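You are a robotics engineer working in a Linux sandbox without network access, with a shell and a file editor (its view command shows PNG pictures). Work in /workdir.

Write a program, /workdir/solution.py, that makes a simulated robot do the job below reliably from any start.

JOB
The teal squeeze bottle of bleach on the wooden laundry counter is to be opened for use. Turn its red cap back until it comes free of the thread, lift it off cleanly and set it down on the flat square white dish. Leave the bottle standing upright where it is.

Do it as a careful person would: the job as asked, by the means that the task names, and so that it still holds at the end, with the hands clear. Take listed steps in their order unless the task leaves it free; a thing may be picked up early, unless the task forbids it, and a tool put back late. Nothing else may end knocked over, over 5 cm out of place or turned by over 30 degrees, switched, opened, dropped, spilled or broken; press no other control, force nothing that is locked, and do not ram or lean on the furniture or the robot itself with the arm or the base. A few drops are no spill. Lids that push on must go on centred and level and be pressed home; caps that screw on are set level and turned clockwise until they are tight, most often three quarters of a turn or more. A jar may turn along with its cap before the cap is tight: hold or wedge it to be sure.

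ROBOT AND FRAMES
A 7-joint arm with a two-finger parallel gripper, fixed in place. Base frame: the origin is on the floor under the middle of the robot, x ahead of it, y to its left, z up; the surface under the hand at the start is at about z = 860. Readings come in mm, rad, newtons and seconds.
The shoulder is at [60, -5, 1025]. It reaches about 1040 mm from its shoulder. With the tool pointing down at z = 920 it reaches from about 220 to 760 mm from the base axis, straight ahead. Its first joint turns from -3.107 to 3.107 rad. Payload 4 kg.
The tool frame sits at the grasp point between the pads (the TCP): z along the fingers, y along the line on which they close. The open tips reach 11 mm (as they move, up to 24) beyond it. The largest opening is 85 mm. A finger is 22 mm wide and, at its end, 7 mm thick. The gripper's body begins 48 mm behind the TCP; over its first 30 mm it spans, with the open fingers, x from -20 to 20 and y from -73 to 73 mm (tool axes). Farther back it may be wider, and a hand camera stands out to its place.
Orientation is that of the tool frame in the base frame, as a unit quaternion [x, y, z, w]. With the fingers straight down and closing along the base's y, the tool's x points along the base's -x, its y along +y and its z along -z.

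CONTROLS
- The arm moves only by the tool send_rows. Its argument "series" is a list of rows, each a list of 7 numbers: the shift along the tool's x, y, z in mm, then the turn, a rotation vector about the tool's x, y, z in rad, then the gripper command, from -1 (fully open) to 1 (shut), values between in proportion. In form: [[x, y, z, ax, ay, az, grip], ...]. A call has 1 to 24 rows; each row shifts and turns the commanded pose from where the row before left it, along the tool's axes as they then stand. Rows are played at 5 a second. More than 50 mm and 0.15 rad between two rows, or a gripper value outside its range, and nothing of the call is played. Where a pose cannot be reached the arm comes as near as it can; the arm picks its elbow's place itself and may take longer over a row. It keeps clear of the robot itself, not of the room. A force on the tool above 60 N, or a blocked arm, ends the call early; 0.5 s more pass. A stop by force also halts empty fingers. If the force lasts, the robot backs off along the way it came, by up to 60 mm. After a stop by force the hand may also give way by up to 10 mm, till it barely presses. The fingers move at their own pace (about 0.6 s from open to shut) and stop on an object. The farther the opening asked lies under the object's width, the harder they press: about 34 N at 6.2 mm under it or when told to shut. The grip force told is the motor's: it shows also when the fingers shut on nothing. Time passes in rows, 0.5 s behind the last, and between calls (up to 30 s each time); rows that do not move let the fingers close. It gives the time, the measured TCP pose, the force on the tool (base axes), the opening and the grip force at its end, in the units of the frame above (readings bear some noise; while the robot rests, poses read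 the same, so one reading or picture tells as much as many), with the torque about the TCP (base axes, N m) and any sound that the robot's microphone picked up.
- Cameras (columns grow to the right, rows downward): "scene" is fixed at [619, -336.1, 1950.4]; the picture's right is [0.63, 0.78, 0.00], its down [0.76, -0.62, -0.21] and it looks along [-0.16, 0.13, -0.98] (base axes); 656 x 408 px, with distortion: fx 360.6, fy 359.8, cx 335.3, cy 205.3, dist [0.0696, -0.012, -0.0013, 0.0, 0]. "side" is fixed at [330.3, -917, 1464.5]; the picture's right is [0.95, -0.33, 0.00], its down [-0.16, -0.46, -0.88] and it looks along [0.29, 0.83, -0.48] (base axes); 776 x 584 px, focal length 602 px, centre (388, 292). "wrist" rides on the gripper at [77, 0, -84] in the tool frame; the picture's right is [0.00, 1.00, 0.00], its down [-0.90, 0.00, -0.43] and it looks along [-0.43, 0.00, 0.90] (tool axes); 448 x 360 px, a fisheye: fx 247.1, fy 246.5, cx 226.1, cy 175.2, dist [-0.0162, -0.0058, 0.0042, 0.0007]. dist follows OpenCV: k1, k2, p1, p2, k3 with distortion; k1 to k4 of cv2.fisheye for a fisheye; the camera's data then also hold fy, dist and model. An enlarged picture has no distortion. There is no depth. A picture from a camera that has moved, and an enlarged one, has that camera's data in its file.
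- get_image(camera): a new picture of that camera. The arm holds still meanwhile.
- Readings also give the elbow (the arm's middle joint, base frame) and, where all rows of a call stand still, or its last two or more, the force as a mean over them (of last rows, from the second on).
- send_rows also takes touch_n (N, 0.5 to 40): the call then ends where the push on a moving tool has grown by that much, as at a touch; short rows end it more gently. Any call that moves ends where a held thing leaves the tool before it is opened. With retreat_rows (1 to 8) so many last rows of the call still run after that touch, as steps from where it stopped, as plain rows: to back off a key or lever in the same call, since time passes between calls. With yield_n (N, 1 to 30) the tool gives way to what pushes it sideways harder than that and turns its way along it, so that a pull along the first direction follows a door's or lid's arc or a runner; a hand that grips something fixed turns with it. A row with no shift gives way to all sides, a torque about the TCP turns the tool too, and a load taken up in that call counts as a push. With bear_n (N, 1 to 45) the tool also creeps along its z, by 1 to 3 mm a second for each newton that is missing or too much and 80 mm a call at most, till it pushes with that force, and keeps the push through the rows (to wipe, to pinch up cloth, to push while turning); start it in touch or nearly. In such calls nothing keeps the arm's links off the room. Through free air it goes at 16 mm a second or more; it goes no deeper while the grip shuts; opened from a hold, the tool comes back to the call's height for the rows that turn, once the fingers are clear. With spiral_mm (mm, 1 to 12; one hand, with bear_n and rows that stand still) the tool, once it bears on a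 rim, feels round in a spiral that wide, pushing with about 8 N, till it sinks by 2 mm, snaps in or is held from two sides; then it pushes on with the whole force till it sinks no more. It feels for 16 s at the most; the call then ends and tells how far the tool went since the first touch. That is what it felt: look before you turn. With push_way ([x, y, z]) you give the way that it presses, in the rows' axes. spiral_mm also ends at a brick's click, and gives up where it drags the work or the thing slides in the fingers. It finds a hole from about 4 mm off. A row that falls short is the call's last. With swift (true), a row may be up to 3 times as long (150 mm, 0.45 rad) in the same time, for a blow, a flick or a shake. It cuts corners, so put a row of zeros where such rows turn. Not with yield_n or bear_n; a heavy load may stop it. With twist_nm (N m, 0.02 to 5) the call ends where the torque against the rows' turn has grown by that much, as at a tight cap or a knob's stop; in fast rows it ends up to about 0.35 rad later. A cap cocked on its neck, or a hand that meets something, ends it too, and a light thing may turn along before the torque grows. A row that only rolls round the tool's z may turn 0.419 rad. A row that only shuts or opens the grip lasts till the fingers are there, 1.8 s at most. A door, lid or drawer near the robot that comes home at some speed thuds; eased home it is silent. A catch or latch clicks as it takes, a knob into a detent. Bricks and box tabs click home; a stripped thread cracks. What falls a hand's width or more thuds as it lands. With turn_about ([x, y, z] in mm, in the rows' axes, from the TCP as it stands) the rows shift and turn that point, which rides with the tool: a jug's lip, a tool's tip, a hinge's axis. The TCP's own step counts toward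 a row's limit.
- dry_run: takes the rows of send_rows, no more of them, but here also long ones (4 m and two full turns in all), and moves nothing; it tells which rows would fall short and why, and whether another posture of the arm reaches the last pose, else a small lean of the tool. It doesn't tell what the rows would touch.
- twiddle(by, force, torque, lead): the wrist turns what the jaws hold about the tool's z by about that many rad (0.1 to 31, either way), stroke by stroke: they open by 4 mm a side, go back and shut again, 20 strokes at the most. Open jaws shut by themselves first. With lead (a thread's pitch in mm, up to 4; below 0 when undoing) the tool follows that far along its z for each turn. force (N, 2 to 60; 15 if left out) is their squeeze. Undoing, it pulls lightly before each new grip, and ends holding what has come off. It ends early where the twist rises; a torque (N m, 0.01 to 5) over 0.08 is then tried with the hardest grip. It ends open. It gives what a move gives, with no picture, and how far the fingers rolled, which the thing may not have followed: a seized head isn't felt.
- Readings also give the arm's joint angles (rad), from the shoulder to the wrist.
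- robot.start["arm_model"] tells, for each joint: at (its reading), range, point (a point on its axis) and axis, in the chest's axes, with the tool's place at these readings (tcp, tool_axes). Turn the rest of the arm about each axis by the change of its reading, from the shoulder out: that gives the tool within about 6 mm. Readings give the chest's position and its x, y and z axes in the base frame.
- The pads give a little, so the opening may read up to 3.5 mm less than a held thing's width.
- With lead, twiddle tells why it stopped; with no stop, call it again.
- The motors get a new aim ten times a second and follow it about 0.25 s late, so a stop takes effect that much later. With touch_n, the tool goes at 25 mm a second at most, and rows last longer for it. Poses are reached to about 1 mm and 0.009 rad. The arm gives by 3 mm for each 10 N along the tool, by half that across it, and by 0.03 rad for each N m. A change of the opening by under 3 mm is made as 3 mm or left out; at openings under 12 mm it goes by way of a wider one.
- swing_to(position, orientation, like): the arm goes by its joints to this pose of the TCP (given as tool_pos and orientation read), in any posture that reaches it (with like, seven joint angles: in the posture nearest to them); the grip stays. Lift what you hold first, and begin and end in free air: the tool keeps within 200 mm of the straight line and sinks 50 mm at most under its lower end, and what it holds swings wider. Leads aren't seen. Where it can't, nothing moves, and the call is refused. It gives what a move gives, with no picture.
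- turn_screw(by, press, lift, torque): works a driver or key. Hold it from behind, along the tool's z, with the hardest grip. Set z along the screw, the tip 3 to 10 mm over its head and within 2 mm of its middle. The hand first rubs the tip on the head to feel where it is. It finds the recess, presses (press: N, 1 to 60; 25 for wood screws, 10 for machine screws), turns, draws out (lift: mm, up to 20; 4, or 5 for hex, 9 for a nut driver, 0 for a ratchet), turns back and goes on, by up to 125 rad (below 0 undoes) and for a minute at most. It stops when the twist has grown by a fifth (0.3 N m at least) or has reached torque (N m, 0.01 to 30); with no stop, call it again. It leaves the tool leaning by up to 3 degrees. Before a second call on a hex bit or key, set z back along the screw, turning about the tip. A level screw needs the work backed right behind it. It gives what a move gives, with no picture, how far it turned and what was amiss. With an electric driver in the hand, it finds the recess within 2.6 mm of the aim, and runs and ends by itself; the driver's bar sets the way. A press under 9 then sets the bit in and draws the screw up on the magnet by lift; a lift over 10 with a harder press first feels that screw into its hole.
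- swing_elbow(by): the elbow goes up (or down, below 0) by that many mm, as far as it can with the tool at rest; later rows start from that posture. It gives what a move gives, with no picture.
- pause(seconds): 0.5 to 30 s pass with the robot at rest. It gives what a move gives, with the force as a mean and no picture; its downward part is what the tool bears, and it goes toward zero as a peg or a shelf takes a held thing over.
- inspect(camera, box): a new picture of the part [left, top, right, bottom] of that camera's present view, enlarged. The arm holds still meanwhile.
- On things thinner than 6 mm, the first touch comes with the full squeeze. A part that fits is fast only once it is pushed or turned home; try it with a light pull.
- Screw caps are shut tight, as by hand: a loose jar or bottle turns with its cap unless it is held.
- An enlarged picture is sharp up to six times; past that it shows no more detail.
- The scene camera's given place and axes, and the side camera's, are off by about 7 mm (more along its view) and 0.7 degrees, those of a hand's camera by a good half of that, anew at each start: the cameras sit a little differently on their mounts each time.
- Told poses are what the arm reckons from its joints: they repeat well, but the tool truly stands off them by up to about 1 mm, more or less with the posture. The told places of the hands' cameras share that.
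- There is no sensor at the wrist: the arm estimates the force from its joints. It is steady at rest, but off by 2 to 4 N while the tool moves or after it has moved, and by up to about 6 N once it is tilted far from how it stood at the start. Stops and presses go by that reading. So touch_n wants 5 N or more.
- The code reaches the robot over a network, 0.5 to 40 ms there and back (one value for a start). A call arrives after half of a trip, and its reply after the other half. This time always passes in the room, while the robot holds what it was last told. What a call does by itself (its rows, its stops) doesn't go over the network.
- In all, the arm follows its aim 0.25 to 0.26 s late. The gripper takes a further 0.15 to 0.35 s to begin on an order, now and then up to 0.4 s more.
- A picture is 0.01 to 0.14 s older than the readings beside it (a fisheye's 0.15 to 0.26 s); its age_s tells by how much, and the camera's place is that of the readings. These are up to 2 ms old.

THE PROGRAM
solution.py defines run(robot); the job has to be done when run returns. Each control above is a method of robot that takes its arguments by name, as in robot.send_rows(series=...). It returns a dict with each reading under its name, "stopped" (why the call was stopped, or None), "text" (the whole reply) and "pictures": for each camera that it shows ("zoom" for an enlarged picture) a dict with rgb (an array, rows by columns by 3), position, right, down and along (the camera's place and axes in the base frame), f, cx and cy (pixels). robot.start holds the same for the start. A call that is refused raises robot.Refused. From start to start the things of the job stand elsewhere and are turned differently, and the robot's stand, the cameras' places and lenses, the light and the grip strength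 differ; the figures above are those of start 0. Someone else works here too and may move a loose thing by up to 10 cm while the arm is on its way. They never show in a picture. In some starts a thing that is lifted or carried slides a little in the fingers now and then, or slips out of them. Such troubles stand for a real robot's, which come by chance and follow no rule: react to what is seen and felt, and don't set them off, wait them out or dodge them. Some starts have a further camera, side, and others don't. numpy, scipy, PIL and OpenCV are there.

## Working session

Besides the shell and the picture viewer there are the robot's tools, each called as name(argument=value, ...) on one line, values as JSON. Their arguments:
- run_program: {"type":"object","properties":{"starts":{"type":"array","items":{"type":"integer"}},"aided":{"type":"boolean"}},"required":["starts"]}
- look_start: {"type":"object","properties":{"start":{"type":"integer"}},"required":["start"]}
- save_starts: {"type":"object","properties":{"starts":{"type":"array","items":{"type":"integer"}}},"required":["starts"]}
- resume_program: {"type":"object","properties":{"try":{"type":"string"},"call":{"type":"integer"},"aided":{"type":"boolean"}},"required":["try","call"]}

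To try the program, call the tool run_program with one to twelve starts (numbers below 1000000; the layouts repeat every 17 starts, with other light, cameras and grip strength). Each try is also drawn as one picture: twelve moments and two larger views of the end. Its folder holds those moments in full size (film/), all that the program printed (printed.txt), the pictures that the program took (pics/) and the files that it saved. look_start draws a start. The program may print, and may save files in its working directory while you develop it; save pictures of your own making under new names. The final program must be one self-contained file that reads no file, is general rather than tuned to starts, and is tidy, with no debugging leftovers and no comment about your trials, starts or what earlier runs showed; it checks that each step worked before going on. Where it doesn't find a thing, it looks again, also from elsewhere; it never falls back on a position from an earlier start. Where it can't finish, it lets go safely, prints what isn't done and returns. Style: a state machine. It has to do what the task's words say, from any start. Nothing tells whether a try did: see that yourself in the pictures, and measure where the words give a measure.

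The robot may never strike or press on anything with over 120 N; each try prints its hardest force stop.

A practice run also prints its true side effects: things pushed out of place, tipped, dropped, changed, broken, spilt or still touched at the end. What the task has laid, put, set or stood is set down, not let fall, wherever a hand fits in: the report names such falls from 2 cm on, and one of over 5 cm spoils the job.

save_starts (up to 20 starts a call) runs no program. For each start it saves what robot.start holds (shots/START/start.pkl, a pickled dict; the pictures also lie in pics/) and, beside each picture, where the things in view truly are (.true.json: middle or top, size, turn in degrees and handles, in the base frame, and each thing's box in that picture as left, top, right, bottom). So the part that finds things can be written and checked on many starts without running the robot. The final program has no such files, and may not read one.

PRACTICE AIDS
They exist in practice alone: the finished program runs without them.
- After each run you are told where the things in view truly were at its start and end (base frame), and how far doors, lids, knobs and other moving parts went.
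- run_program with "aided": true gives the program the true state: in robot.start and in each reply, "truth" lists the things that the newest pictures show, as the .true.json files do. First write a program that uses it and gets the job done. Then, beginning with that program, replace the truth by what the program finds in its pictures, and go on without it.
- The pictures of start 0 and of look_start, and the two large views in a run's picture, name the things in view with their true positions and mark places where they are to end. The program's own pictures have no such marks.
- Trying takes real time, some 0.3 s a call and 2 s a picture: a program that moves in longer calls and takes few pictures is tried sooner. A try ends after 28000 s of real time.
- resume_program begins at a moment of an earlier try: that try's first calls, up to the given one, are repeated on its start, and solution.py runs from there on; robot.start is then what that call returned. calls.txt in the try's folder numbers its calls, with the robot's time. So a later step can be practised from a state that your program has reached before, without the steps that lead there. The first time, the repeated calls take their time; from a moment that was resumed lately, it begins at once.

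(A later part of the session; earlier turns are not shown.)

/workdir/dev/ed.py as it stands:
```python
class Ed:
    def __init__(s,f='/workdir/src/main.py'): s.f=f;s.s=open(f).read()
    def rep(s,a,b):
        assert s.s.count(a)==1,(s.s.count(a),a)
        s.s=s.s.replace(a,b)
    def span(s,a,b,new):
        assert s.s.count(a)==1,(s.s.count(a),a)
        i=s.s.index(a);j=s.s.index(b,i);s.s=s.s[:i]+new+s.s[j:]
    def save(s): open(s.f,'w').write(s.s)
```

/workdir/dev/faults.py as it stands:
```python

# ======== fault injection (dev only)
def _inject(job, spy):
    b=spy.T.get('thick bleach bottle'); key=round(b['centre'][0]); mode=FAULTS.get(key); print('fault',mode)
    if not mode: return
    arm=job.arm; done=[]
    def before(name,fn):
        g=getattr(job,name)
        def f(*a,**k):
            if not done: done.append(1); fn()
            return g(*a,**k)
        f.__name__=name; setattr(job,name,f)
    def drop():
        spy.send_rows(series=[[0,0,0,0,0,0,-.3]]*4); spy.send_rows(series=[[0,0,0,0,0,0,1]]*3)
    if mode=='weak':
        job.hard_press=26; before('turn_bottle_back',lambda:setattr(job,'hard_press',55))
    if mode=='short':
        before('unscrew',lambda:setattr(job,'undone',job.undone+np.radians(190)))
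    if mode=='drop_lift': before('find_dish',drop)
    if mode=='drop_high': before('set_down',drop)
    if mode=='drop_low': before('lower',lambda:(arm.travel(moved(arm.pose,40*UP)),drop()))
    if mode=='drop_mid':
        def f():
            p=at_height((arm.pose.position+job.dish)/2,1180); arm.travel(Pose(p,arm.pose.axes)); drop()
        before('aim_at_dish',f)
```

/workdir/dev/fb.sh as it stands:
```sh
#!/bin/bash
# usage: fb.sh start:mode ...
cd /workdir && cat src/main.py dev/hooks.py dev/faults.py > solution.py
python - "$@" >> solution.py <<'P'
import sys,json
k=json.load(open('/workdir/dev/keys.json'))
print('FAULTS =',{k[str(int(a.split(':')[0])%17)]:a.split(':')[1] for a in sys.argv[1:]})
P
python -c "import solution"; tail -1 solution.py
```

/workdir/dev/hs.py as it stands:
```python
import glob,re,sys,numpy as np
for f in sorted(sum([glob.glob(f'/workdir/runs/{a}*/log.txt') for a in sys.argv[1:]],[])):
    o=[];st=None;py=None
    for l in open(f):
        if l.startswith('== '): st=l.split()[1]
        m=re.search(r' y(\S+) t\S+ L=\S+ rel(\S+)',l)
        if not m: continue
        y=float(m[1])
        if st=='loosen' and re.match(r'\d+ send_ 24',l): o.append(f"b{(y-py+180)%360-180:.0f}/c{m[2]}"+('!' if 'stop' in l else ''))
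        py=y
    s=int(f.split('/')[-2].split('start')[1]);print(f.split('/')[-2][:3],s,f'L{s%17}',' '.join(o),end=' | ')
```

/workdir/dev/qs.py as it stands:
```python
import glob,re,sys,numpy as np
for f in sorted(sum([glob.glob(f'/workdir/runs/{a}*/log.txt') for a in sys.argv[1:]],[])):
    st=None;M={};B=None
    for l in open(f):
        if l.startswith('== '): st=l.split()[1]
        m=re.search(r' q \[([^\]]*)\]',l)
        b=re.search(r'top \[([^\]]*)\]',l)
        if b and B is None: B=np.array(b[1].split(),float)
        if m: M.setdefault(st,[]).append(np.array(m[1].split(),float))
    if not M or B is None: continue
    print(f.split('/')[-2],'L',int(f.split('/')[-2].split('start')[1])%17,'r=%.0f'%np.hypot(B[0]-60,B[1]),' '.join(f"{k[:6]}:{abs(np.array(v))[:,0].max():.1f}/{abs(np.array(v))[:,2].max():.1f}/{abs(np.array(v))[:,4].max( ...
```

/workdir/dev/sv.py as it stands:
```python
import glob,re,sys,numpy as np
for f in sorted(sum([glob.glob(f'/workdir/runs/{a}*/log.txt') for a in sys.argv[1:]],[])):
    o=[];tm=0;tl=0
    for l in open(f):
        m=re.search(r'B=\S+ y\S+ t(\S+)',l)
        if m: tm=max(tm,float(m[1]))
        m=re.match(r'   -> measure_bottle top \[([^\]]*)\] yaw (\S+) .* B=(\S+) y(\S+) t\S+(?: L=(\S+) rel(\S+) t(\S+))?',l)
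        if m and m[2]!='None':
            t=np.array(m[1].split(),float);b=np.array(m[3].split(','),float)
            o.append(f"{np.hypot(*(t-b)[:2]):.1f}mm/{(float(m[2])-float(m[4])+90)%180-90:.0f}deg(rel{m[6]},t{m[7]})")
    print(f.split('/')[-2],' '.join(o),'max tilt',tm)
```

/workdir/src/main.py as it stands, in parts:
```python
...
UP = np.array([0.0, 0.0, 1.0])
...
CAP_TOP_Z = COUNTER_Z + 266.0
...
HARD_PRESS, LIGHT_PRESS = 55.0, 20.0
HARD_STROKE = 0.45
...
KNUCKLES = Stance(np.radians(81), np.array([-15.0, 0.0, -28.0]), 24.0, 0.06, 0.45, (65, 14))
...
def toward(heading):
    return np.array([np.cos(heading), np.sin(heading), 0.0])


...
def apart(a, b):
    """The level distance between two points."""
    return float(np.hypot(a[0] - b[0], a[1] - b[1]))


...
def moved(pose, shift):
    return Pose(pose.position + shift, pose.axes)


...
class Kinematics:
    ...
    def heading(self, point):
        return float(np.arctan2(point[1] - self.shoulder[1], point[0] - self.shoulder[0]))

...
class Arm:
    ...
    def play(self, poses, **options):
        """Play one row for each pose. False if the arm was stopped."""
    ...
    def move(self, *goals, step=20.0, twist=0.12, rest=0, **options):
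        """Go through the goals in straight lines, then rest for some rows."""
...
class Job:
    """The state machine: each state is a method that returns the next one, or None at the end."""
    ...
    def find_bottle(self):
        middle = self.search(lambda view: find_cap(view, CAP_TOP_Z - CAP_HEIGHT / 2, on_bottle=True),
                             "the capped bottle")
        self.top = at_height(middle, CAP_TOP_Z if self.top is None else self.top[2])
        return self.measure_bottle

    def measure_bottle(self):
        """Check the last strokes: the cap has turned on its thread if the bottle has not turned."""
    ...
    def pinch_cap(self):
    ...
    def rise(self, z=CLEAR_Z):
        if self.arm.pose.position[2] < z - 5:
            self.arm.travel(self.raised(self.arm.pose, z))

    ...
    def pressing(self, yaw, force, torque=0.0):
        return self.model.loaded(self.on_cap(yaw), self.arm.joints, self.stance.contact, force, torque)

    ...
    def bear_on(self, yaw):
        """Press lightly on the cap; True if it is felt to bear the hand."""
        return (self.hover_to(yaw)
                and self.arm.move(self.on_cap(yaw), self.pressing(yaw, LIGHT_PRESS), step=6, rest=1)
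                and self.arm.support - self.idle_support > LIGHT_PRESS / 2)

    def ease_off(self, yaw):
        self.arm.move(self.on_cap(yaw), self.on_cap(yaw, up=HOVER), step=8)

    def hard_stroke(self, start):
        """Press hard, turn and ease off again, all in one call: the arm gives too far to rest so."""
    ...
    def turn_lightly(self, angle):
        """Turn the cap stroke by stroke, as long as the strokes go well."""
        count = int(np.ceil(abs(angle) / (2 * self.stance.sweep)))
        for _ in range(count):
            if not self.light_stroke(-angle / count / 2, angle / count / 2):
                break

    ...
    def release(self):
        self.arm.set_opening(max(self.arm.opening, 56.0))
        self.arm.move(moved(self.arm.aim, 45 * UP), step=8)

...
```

run_program(starts=[51,19,46,3,42], aided=true)

```text
start 51: the program ran to its end; ended at 609 s after 248 calls; force stops 0; side effects: none; picture: runs/040_start51/film.png
truly, at the start (base frame, mm): thick bleach bottle middle [744.0, -331.0, 991.0], turned -45.0 degrees; tablet dish middle [322.0, -342.0, 864.0], turned 3.0 degrees; hand spa dial middle [528.0, 65.0, 897.0], turned to 0.0 degrees (shut 0.0, open 120.0); hand spa middle [615.0, 7.0, 915.0], turned -95.0 degrees
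truly, at the end (base frame, mm): thick bleach bottle middle [731.0, -336.0, 991.0], turned -57.0 degrees; tablet dish middle [322.0, -342.0, 864.0], turned 3.0 degrees; lid middle [731.0, -336.0, 1112.0], turned -57.0 degrees; spin dryer crank middle [599.0, -304.0, 1013.0], turned to 0.0 degrees (shut 0.0, open 360.0); spin dryer lid middle [577.0, -502.0, 1014.0], turned to -0.0 degrees (shut 0.0, open 95.0); spin dryer basket middle [581.0, -502.0, 932.0], turned to 0.0 degrees (shut 0.0, open 360.0); hand spa plug middle [861.0, 54.0, 1090.0], turned -95.0 degrees
truly, parts that move: hand spa dial turns from 0 (shut) to 120 (open) degrees: 0 at the start, 0 to 0 on the way, 0 at the end; spin dryer crank turns from 0 (shut) to 360 (open) degrees: 0 at the start, 0 to 0 on the way, 0 at the end; spin dryer lid turns from 0 (shut) to 95 (open) degrees: -0 at the start, -0 to -0 on the way, -0 at the end; spin dryer basket turns from 0 (shut) to 360 (open) degrees: 0 at the start, 0 to 0 on the way, 0 at the end
V0 b6/c20 b4/c22 b1/c25 walk [-1.  0.]
V1 b0/c20 b2/c18 b2/c18 walk [-2.  2.]
V2 b1/c20 b1/c19 b1/c20 walk [-1.  0.]
V3 b1/c20 b0/c20 b1/c20 walk [0. 0.]
V4 b6/c20 b8/c18 b16/c35 walk [ 0. -8.]

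start 19: the program ran to its end; ended at 647 s after 257 calls; force stops 0; side effects: none; picture: runs/040_start19/film.png
truly, at the start (base frame, mm): thick bleach bottle middle [392.0, -769.0, 991.0], turned 59.0 degrees; tablet dish middle [74.0, -543.0, 864.0], turned -19.0 degrees; spin dryer crank middle [300.0, -627.0, 1013.0], turned to 0.0 degrees (shut 0.0, open 360.0)
truly, at the end (base frame, mm): thick bleach bottle middle [376.0, -778.0, 991.0], turned 58.0 degrees; tablet dish middle [74.0, -543.0, 864.0], turned -19.0 degrees; lid middle [376.0, -778.0, 1112.0], turned 58.0 degrees; spin dryer crank middle [300.0, -627.0, 1013.0], turned to 0.0 degrees (shut 0.0, open 360.0); spin dryer lid middle [163.0, -772.0, 1014.0], turned to -0.0 degrees (shut 0.0, open 95.0); spin dryer basket middle [166.0, -774.0, 932.0], turned to 0.0 degrees (shut 0.0, open 360.0)
truly, parts that move: spin dryer crank turns from 0 (shut) to 360 (open) degrees: 0 at the start, 0 to 0 on the way, 0 at the end; spin dryer lid turns from 0 (shut) to 95 (open) degrees: -0 at the start, -0 to -0 on the way, -0 at the end; spin dryer basket turns from 0 (shut) to 360 (open) degrees: 0 at the start, 0 to 0 on the way, 0 at the end
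V0 b7/c18 b3/c23 b14/c37 walk [-1.  2.]
V1 b2/c18 b4/c16 b5/c25 walk [-2.  4.]
V2 b4/c16 b3/c17 b4/c16 walk [-2.  2.]
V3 b20/c13 b5/c25 b1/c18 walk [ 2. -8.]
V4 b6/c19 b4/c21 b10/c16 walk [ 0. -2.]

start 46: the program ran to its end; ended at 610 s after 262 calls; force stops 0; side effects: none; picture: runs/040_start46/film.png
truly, at the start (base frame, mm): thick bleach bottle middle [748.0, 297.0, 991.0], turned -112.0 degrees; tablet dish middle [474.0, 59.0, 864.0], turned -124.0 degrees; hand spa dial middle [269.0, 457.0, 897.0], turned to 0.0 degrees (shut 0.0, open 120.0); spin dryer crank middle [594.0, 267.0, 1013.0], turned to 0.0 degrees (shut 0.0, open 360.0); hand spa middle [371.0, 485.0, 915.0], turned -47.0 degrees
truly, at the end (base frame, mm): thick bleach bottle middle [739.0, 292.0, 991.0], turned -113.0 degrees; tablet dish middle [474.0, 59.0, 864.0], turned -124.0 degrees; lid middle [739.0, 292.0, 1112.0], turned -113.0 degrees; spin dryer crank middle [594.0, 267.0, 1013.0], turned to 0.0 degrees (shut 0.0, open 360.0); spin dryer lid middle [728.0, 120.0, 1014.0], turned to -0.0 degrees (shut 0.0, open 95.0); spin dryer basket middle [731.0, 123.0, 932.0], turned to 0.0 degrees (shut 0.0, open 360.0)
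truly, parts that move: hand spa dial turns from 0 (shut) to 120 (open) degrees: 0 at the start, 0 to 0 on the way, 0 at the end; spin dryer crank turns from 0 (shut) to 360 (open) degrees: 0 at the start, 0 to 0 on the way, 0 at the end; spin dryer lid turns from 0 (shut) to 95 (open) degrees: -0 at the start, -0 to -0 on the way, -0 at the end; spin dryer basket turns from 0 (shut) to 360 (open) degrees: 0 at the start, 0 to 0 on the way, 0 at the end
V0 b5/c20 b2/c23 b4/c22 walk [-3.  1.]
V1 b1/c19 b2/c19 b5/c16 walk [-3.  3.]
V2 b0/c20 b1/c19 b2/c19 walk [-2.  1.]
V3 b0/c20 b1/c20 b1/c19 walk [0. 0.]
V4 b8/c17 b1/c25 b1/c24 walk [-2. -0.]

start 3: the program ran to its end; ended at 656 s after 262 calls; force stops 0; side effects: none; picture: runs/040_start3/film.png
truly, at the start (base frame, mm): thick bleach bottle middle [841.0, 290.0, 991.0], turned -69.0 degrees; tablet dish middle [601.0, 109.0, 864.0], turned 83.0 degrees
truly, at the end (base frame, mm): thick bleach bottle middle [843.0, 278.0, 991.0], turned -74.0 degrees; tablet dish middle [601.0, 109.0, 864.0], turned 83.0 degrees; lid middle [843.0, 278.0, 1112.0], turned -74.0 degrees; spin dryer crank middle [716.0, 243.0, 1013.0], turned to 0.0 degrees (shut 0.0, open 360.0); spin dryer lid middle [841.0, 88.0, 1014.0], turned to -0.0 degrees (shut 0.0, open 95.0); spin dryer basket middle [845.0, 90.0, 932.0], turned to 0.0 degrees (shut 0.0, open 360.0)
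truly, parts that move: spin dryer crank turns from 0 (shut) to 360 (open) degrees: 0 at the start, 0 to 0 on the way, 0 at the end; spin dryer lid turns from 0 (shut) to 95 (open) degrees: -0 at the start, -0 to -0 on the way, -0 at the end; spin dryer basket turns from 0 (shut) to 360 (open) degrees: 0 at the start, 0 to 0 on the way, 0 at the end
V0 b8/c18 b2/c23 b3/c23 walk [-2.  2.]
V1 b6/c25 b3/c17 b4/c17 walk [-3.  4.]
V2 b4/c16 b4/c17 b3/c17 walk [-3.  1.]
V3 b3/c17 b0/c20 b0/c20 walk [ 0. -2.]
V4 b12/c39 b11/c40 b3/c23 walk [-0. -4.]

start 42: the program ran to its end; ended at 597 s after 259 calls; force stops 0; side effects: none; picture: runs/040_start42/film.png
truly, at the start (base frame, mm): thick bleach bottle middle [662.0, 431.0, 991.0], turned 99.0 degrees; tablet dish middle [425.0, 114.0, 864.0], turned 28.0 degrees
truly, at the end (base frame, mm): thick bleach bottle middle [655.0, 421.0, 991.0], turned 92.0 degrees; tablet dish middle [425.0, 114.0, 864.0], turned 28.0 degrees; lid middle [655.0, 421.0, 1113.0], turned 93.0 degrees; spin dryer crank middle [648.0, 232.0, 1013.0], turned to 0.0 degrees (shut 0.0, open 360.0); hand spa plug middle [563.0, 668.0, 1090.0], turned -48.0 degrees; hand spa cord middle [549.0, 641.0, 927.0]; hand spa middle [431.0, 455.0, 915.0], turned -48.0 degrees; spin dryer lid middle [778.0, 81.0, 1014.0], turned to -0.0 degrees (shut 0.0, open 95.0); spin dryer basket middle [781.0, 84.0, 932.0], turned to 0.0 degrees (shut 0.0, open 360.0); hand spa dial middle [329.0, 430.0, 897.0], turned to 0.0 degrees (shut 0.0, open 120.0)
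truly, parts that move: spin dryer crank turns from 0 (shut) to 360 (open) degrees: 0 at the start, 0 to 0 on the way, 0 at the end; spin dryer lid turns from 0 (shut) to 95 (open) degrees: -0 at the start, -0 to -0 on the way, -0 at the end; hand spa dial turns from 0 (shut) to 120 (open) degrees: 0 at the start, 0 to 0 on the way, 0 at the end; spin dryer basket turns from 0 (shut) to 360 (open) degrees: 0 at the start, 0 to 0 on the way, 0 at the end
V0 b5/c20 b1/c24 b3/c22 walk [-3.  1.]
V1 b2/c18 b3/c17 b3/c17 walk [-1.  2.]
V2 b2/c18 b1/c19 b1/c20 walk [-1.  1.]
V3 b0/c20 b1/c19 b0/c20 walk [-1.  1.]
V4 b5/c20 b0/c25 b0/c26 walk [-1.  1.]
```

```bash
cd /workdir/dev && python - <<'E'
from ed import Ed
e=Ed()
e.rep('HARD_STROKE = 0.45\n','HARD_STROKE, TRIAL_STROKE = 0.18, 0.45\n')
e.rep('np.radians(50), np.radians(360)','np.radians(45), np.radians(360)')
e.rep('''            if self.bear_on(-HARD_STROKE) and self.hard_stroke(-HARD_STROKE) and self.hard_stroke(0.0):
                self.ease_off(HARD_STROKE)
                self.turn_lightly(HARD_STROKE)
''','''            yaws = HARD_STROKE * np.arange(5) - KNUCKLES.sweep
            if self.bear_on(yaws[0]) and all(map(self.hard_stroke, yaws, yaws[1:])):
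                self.ease_off(yaws[-1])
                self.turn_lightly(TRIAL_STROKE)
''')
e.span('    def hard_stroke','        self.hard_press -= 2.5','''    def hard_stroke(self, start, end):
        """Press hard, turn and ease off again, all in one call: the arm gives too far to rest so."""
        force = self.hard_press - max(self.idle_support - 1, 0)
        poses = [self.pressing(start, part * force) for part in (0.6, 0.8, 0.92, 0.98, 1, 1)]
        poses += [self.pressing(yaw, force, 0.4) for yaw in [*np.linspace(start, end, 14), end]]
        poses += [self.pressing(end, load) for load in (0.65 * force, LIGHT_PRESS, LIGHT_PRESS)]
        if self.arm.play(poses):
            self.undone += end - start
            return True
''')
e.rep('''        self.lifted = self.loose_cap[2] < CAP_TOP_Z - 50
''','''        self.lifted, self.to_do = self.loose_cap[2] < CAP_TOP_Z - 50, "setting the cap on the dish"
''')
e.save()
E
cat >> faults.py <<'E'
    a=mode.split(',')
    if a[0]=='shift':
        def f():
            w='dish' if a[1] in('aim_at_dish','set_down') else 'top'; p=getattr(job,w); h=job.model.heading(p)
            d=float(a[2])*toward(h)+float(a[3])*toward(h+np.pi/2); setattr(job,w,p+d)
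            if w=='top' and job.place is not None: job.place=job.place+d
        before(a[1],f)
    if a[0]=='carry':
        j=Job(spy); spy.state='x'; j.find_bottle(); j.measure_bottle(); j.pinch_cap(); h=j.model.heading(j.top)
        d=(float(a[1])-apart(j.top,j.model.shoulder))*toward(h)+float(a[2])*toward(h+np.pi/2)
        j.arm.move(moved(j.pinch,14*UP),moved(j.pinch,14*UP+d),moved(j.pinch,d-2*UP),step=4,rest=2); j.release(); j.rise()
        arm.pose=arm.aim=j.arm.pose; arm.joints=j.arm.joints; arm.opening=j.arm.opening
E
./fb.sh 58:carry,592,0 64:carry,575,0 65:shift,loosen,60,-60 53:shift,loosen,60,0 60:shift,unscrew,95,20 55:shift,measure_bottle,-40,85 
```

```text
FAULTS = {577: 'carry,592,0', 570: 'carry,575,0', 460: 'shift,loosen,60,-60', 392: 'shift,loosen,60,0', 655: 'shift,unscrew,95,20', 732: 'shift,measure_bottle,-40,85'}
```

run_program(starts=[58,64,65,53,60,55], aided=true)

```text
start 58: the program ran to its end; ended at 299 s after 142 calls; force stops 0; side effects: none; picture: runs/041_start58/film.png
truly, at the start (base frame, mm): thick bleach bottle middle [577.0, 374.0, 991.0], turned -127.0 degrees; tablet dish middle [234.0, 300.0, 864.0], turned -86.0 degrees; spin dryer crank middle [645.0, 233.0, 1013.0], turned to 0.0 degrees (shut 0.0, open 360.0); lid middle [577.0, 374.0, 1112.0], turned -127.0 degrees
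truly, at the end (base frame, mm): thick bleach bottle middle [539.0, 347.0, 991.0], turned -125.0 degrees; tablet dish middle [234.0, 300.0, 864.0], turned -86.0 degrees; lid middle [234.0, 302.0, 878.0], turned -173.0 degrees; hand spa dial middle [326.0, 432.0, 897.0], turned to 0.0 degrees (shut 0.0, open 120.0); hand spa middle [428.0, 456.0, 915.0], turned -48.0 degrees; bath thermometer middle [65.0, 467.0, 868.0], turned -43.0 degrees; thermometer button middle [4.0, 524.0, 878.0], slid to -0.0 (shut 0.0, open 3.0)
truly, parts that move: spin dryer crank turns from 0 (shut) to 360 (open) degrees: 0 at the start, 0 to 0 on the way, 0 at the end; spin dryer lid turns from 0 (shut) to 95 (open) degrees: -0 at the start, -0 to -0 on the way, -0 at the end; hand spa dial turns from 0 (shut) to 120 (open) degrees: 0 at the start, 0 to 0 on the way, 0 at the end; spin dryer basket turns from 0 (shut) to 360 (open) degrees: 0 at the start, 0 to 0 on the way, 0 at the end; thermometer button slides from 0 (shut) to 3 (open) mm: -0 at the start, -0 to -0 on the way, -0 at the end
fault carry,592,0
Done: the cap lies on the dish and the bottle stands open in its place.
find_bottle measure_bottle loosen measure_bottle unscrew measure_bottle pinch_cap lift_cap find_dish aim_at_dish set_down verify

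start 64: the program ran to its end; ended at 235 s after 113 calls; force stops 0; side effects: bleach was pushed out of place; picture: runs/041_start64/film.png
truly, at the start (base frame, mm): thick bleach bottle middle [570.0, -445.0, 991.0], turned -126.0 degrees; tablet dish middle [378.0, -195.0, 864.0], turned 52.0 degrees; spin dryer crank middle [464.0, -378.0, 1013.0], turned to 0.0 degrees (shut 0.0, open 360.0); lid middle [570.0, -445.0, 1112.0], turned -126.0 degrees; spin dryer lid middle [328.0, -523.0, 1014.0], turned to -0.0 degrees (shut 0.0, open 95.0)
truly, at the end (base frame, mm): thick bleach bottle middle [503.0, -376.0, 991.0], turned -121.0 degrees; tablet dish middle [378.0, -195.0, 864.0], turned 52.0 degrees; spin dryer crank middle [453.0, -368.0, 1011.0], turned to 17.4 degrees (shut 0.0, open 360.0); lid middle [375.0, -197.0, 878.0], turned 141.0 degrees; spin dryer lid middle [328.0, -523.0, 1014.0], turned to -0.0 degrees (shut 0.0, open 95.0); hand spa dial middle [628.0, -39.0, 897.0], turned to 0.0 degrees (shut 0.0, open 120.0); spin dryer basket middle [331.0, -526.0, 932.0], turned to 139.1 degrees (shut 0.0, open 360.0); hand spa middle [663.0, -138.0, 915.0], turned -132.0 degrees
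truly, parts that move: spin dryer crank turns from 0 (shut) to 360 (open) degrees: 0 at the start, 0 to 17.4 on the way, 17.4 at the end; spin dryer lid turns from 0 (shut) to 95 (open) degrees: -0 at the start, -0 to -0 on the way, -0 at the end; spin dryer basket turns from 0 (shut) to 360 (open) degrees: 0 at the start, 0 to 139.1 on the way, 139.1 at the end; hand spa dial turns from 0 (shut) to 120 (open) degrees: 0 at the start, 0 to 0 on the way, 0 at the end
fault carry,575,0
Done: the cap lies on the dish and the bottle stands open in its place.
find_bottle measure_bottle loosen measure_bottle unscrew measure_bottle pinch_cap lift_cap find_dish aim_at_dish set_down verify

start 65: the program ran to its end; ended at 252 s after 122 calls; force stops 0; side effects: none; picture: runs/041_start65/film.png
truly, at the start (base frame, mm): thick bleach bottle middle [460.0, 302.0, 991.0], turned -119.0 degrees; tablet dish middle [501.0, 68.0, 864.0], turned -124.0 degrees; lid middle [460.0, 302.0, 1112.0], turned -119.0 degrees; spin dryer crank middle [630.0, 314.0, 1013.0], turned to 0.0 degrees (shut 0.0, open 360.0); hand spa dial middle [289.0, 473.0, 897.0], turned to 0.0 degrees (shut 0.0, open 120.0); hand spa middle [388.0, 510.0, 915.0], turned -41.0 degrees
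truly, at the end (base frame, mm): thick bleach bottle middle [460.0, 303.0, 991.0], turned -118.0 degrees; tablet dish middle [501.0, 68.0, 864.0], turned -124.0 degrees; lid middle [503.0, 66.0, 878.0], turned 9.0 degrees; spin dryer crank middle [630.0, 314.0, 1013.0], turned to 0.0 degrees (shut 0.0, open 360.0); spin dryer lid middle [777.0, 180.0, 1014.0], turned to -0.0 degrees (shut 0.0, open 95.0); spin dryer basket middle [780.0, 183.0, 932.0], turned to 0.0 degrees (shut 0.0, open 360.0)
truly, parts that move: spin dryer crank turns from 0 (shut) to 360 (open) degrees: 0 at the start, 0 to 0 on the way, 0 at the end; hand spa dial turns from 0 (shut) to 120 (open) degrees: 0 at the start, 0 to 0 on the way, 0 at the end; spin dryer lid turns from 0 (shut) to 95 (open) degrees: -0 at the start, -0 to -0 on the way, -0 at the end; spin dryer basket turns from 0 (shut) to 360 (open) degrees: 0 at the start, 0 to 0 on the way, 0 at the end; laundry top drawer slides from 0 (shut) to 380 (open) mm: 0 at the start, 0 to 0 on the way, 0 at the end
fault shift,loosen,60,-60
Done: the cap lies on the dish and the bottle stands open in its place.
find_bottle measure_bottle loosen measure_bottle find_bottle measure_bottle loosen measure_bottle unscrew measure_bottle pinch_cap lift_cap find_dish aim_at_dish set_down aim_at_dish set_down verify

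start 53: the program ran to its end; ended at 291 s after 137 calls; force stops 0; side effects: none; picture: runs/041_start53/film.png
truly, at the start (base frame, mm): thick bleach bottle middle [392.0, -769.0, 991.0], turned 59.0 degrees; tablet dish middle [74.0, -543.0, 864.0], turned -19.0 degrees; spin dryer crank middle [300.0, -627.0, 1013.0], turned to 0.0 degrees (shut 0.0, open 360.0)
truly, at the end (base frame, mm): thick bleach bottle middle [394.0, -767.0, 991.0], turned 65.0 degrees; tablet dish middle [74.0, -543.0, 864.0], turned -19.0 degrees; lid middle [73.0, -547.0, 878.0], turned 23.0 degrees; spin dryer crank middle [300.0, -627.0, 1013.0], turned to 0.0 degrees (shut 0.0, open 360.0); spin dryer lid middle [163.0, -772.0, 1014.0], turned to -0.0 degrees (shut 0.0, open 95.0); spin dryer basket middle [166.0, -774.0, 932.0], turned to 0.0 degrees (shut 0.0, open 360.0)
truly, parts that move: spin dryer crank turns from 0 (shut) to 360 (open) degrees: 0 at the start, 0 to 0 on the way, 0 at the end; spin dryer lid turns from 0 (shut) to 95 (open) degrees: -0 at the start, -0 to -0 on the way, -0 at the end; spin dryer basket turns from 0 (shut) to 360 (open) degrees: 0 at the start, 0 to 0 on the way, 0 at the end; hand spa dial turns from 0 (shut) to 120 (open) degrees: 0 at the start, 0 to 0 on the way, 0 at the end
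fault shift,loosen,60,0
Done: the cap lies on the dish and the bottle stands open in its place.
find_bottle measure_bottle loosen measure_bottle start_over find_bottle measure_bottle loosen measure_bottle unscrew measure_bottle pinch_cap lift_cap find_dish aim_at_dish set_down verify

start 60: the program ran to its end; ended at 292 s after 141 calls; force stops 0; side effects: none; picture: runs/041_start60/film.png
truly, at the start (base frame, mm): thick bleach bottle middle [655.0, 453.0, 991.0], turned 65.0 degrees; tablet dish middle [491.0, 28.0, 864.0], turned -18.0 degrees; spin dryer crank middle [624.0, 300.0, 1013.0], turned to 0.0 degrees (shut 0.0, open 360.0)
truly, at the end (base frame, mm): thick bleach bottle middle [654.0, 454.0, 991.0], turned 71.0 degrees; tablet dish middle [491.0, 28.0, 864.0], turned -18.0 degrees; lid middle [492.0, 30.0, 878.0], turned 17.0 degrees; spin dryer crank middle [624.0, 300.0, 1013.0], turned to 0.0 degrees (shut 0.0, open 360.0); spin dryer lid middle [761.0, 156.0, 1014.0], turned to -0.0 degrees (shut 0.0, open 95.0); spin dryer basket middle [764.0, 159.0, 932.0], turned to 0.0 degrees (shut 0.0, open 360.0)
truly, parts that move: spin dryer crank turns from 0 (shut) to 360 (open) degrees: 0 at the start, 0 to 0 on the way, 0 at the end; spin dryer lid turns from 0 (shut) to 95 (open) degrees: -0 at the start, -0 to -0 on the way, -0 at the end; spin dryer basket turns from 0 (shut) to 360 (open) degrees: 0 at the start, 0 to 0 on the way, 0 at the end; hand spa dial turns from 0 (shut) to 120 (open) degrees: 0 at the start, 0 to 0 on the way, 0 at the end
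fault shift,unscrew,95,20
Done: the cap lies on the dish and the bottle stands open in its place.
find_bottle measure_bottle loosen measure_bottle unscrew measure_bottle find_bottle measure_bottle unscrew measure_bottle pinch_cap lift_cap find_dish aim_at_dish set_down verify

start 55: the program ran to its end; ended at 269 s after 127 calls; force stops 0; side effects: none; picture: runs/041_start55/film.png
truly, at the start (base frame, mm): thick bleach bottle middle [732.0, 341.0, 991.0], turned 74.0 degrees; tablet dish middle [525.0, 58.0, 864.0], turned -116.0 degrees; spin dryer crank middle [676.0, 209.0, 1013.0], turned to 0.0 degrees (shut 0.0, open 360.0); lid middle [732.0, 341.0, 1112.0], turned 74.0 degrees; hand spa dial middle [370.0, 428.0, 897.0], turned to 0.0 degrees (shut 0.0, open 120.0); hand spa middle [473.0, 446.0, 915.0], turned -52.0 degrees
truly, at the end (base frame, mm): thick bleach bottle middle [732.0, 342.0, 991.0], turned 76.0 degrees; tablet dish middle [525.0, 58.0, 864.0], turned -116.0 degrees; spin dryer crank middle [676.0, 209.0, 1013.0], turned to 0.0 degrees (shut 0.0, open 360.0); lid middle [526.0, 57.0, 878.0], turned 35.0 degrees; spin dryer lid middle [796.0, 50.0, 1014.0], turned to -0.0 degrees (shut 0.0, open 95.0); spin dryer basket middle [799.0, 53.0, 932.0], turned to 0.0 degrees (shut 0.0, open 360.0)
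truly, parts that move: spin dryer crank turns from 0 (shut) to 360 (open) degrees: 0 at the start, 0 to 0 on the way, 0 at the end; hand spa dial turns from 0 (shut) to 120 (open) degrees: 0 at the start, 0 to 0 on the way, 0 at the end; spin dryer lid turns from 0 (shut) to 95 (open) degrees: -0 at the start, -0 to -0 on the way, -0 at the end; spin dryer basket turns from 0 (shut) to 360 (open) degrees: 0 at the start, 0 to 0 on the way, 0 at the end
fault shift,measure_bottle,-40,85
Done: the cap lies on the dish and the bottle stands open in its place.
find_bottle measure_bottle find_bottle measure_bottle loosen measure_bottle unscrew measure_bottle pinch_cap lift_cap find_dish aim_at_dish set_down verify
```

```bash
cd /workdir/dev && python sv.py 041; python hs.py 041; echo; python qs.py 041
```

```text
041_start53 0.2mm/-1deg(rel0,t0) 0.1mm/1deg(rel0,t0) 0.7mm/0deg(rel61,t0) 0.9mm/-1deg(rel31,t0) max tilt 0
041_start55 0.4mm/-2deg(rel0,t0) 1.5mm/1deg(rel65,t0) 1.5mm/0deg(rel36,t0) max tilt 0
041_start58 1.0mm/1deg(rel0,t0) 0.4mm/-1deg(rel65,t0) 0.2mm/1deg(rel42,t0) max tilt 0
041_start60 0.5mm/1deg(rel0,t0) 0.9mm/0deg(rel62,t0) 96.8mm/0deg(rel62,t0) 1.6mm/0deg(rel62,t0) 0.6mm/1deg(rel31,t0) max tilt 0
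041_start64 0.5mm/2deg(rel0,t0) 0.2mm/0deg(rel63,t0) 0.5mm/1deg(rel30,t0) max tilt 2.0
041_start65 0.2mm/-1deg(rel0,t0) 84.7mm/-1deg(rel0,t0) 0.1mm/-1deg(rel0,t0) 0.6mm/-2deg(rel64,t0) 0.6mm/0deg(rel32,t0) max tilt 0
041 53 L2 b5/c5 b0/c15 b0/c25 b0/c35 | 041 55 L4 b1/c10 b0/c20 b0/c30 b0/c40 | 041 58 L7 b2/c9 b0/c19 b0/c29 b0/c39 | 041 60 L9 b5/c6 b0/c16 b0/c26 b0/c36 | 041 64 L13 b1/c9 b1/c18 b0/c28 b0/c38 | 041 65 L14 b1/c8 b0/c18 b0/c29 b0/c39 | 
041_start53 L 2 r=838 measur:1.6/0.9/0.3 loosen:1.5/1.4/1.0 unscre:1.8/0.9/1.1 aim_at:1.4/0.4/0.2 set_do:0.8/0.5/1.0 verify:1.4/0.4/0.8
041_start55 L 4 r=771 measur:1.1/0.7/0.4 loosen:1.3/1.1/1.1 unscre:1.1/0.5/0.9 aim_at:0.2/0.1/0.0 set_do:0.8/0.3/0.9 verify:0.6/0.2/0.6
041_start58 L 7 r=599 measur:2.3/1.8/0.2 loosen:1.4/0.7/1.0 unscre:1.9/1.4/0.9 aim_at:0.8/0.2/0.0 set_do:1.1/0.2/0.3 verify:1.0/0.2/0.2
041_start60 L 9 r=739 measur:1.3/0.8/0.4 loosen:1.5/1.1/1.1 unscre:1.3/0.5/0.9 aim_at:0.2/0.2/0.1 set_do:0.7/0.2/1.0 verify:0.5/0.2/0.6
041_start64 L 13 r=589 measur:0.9/0.3/0.1 loosen:0.7/0.1/0.1 unscre:0.8/0.3/0.2 aim_at:0.6/0.1/0.0 set_do:0.3/0.2/0.1 verify:0.5/0.2/0.1
041_start65 L 14 r=502 measur:0.7/0.2/0.1 loosen:0.7/0.1/0.1 unscre:0.8/0.4/0.2 aim_at:0.3/0.2/0.1 set_do:0.0/0.2/0.1 verify:0.2/0.2/0.1
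```

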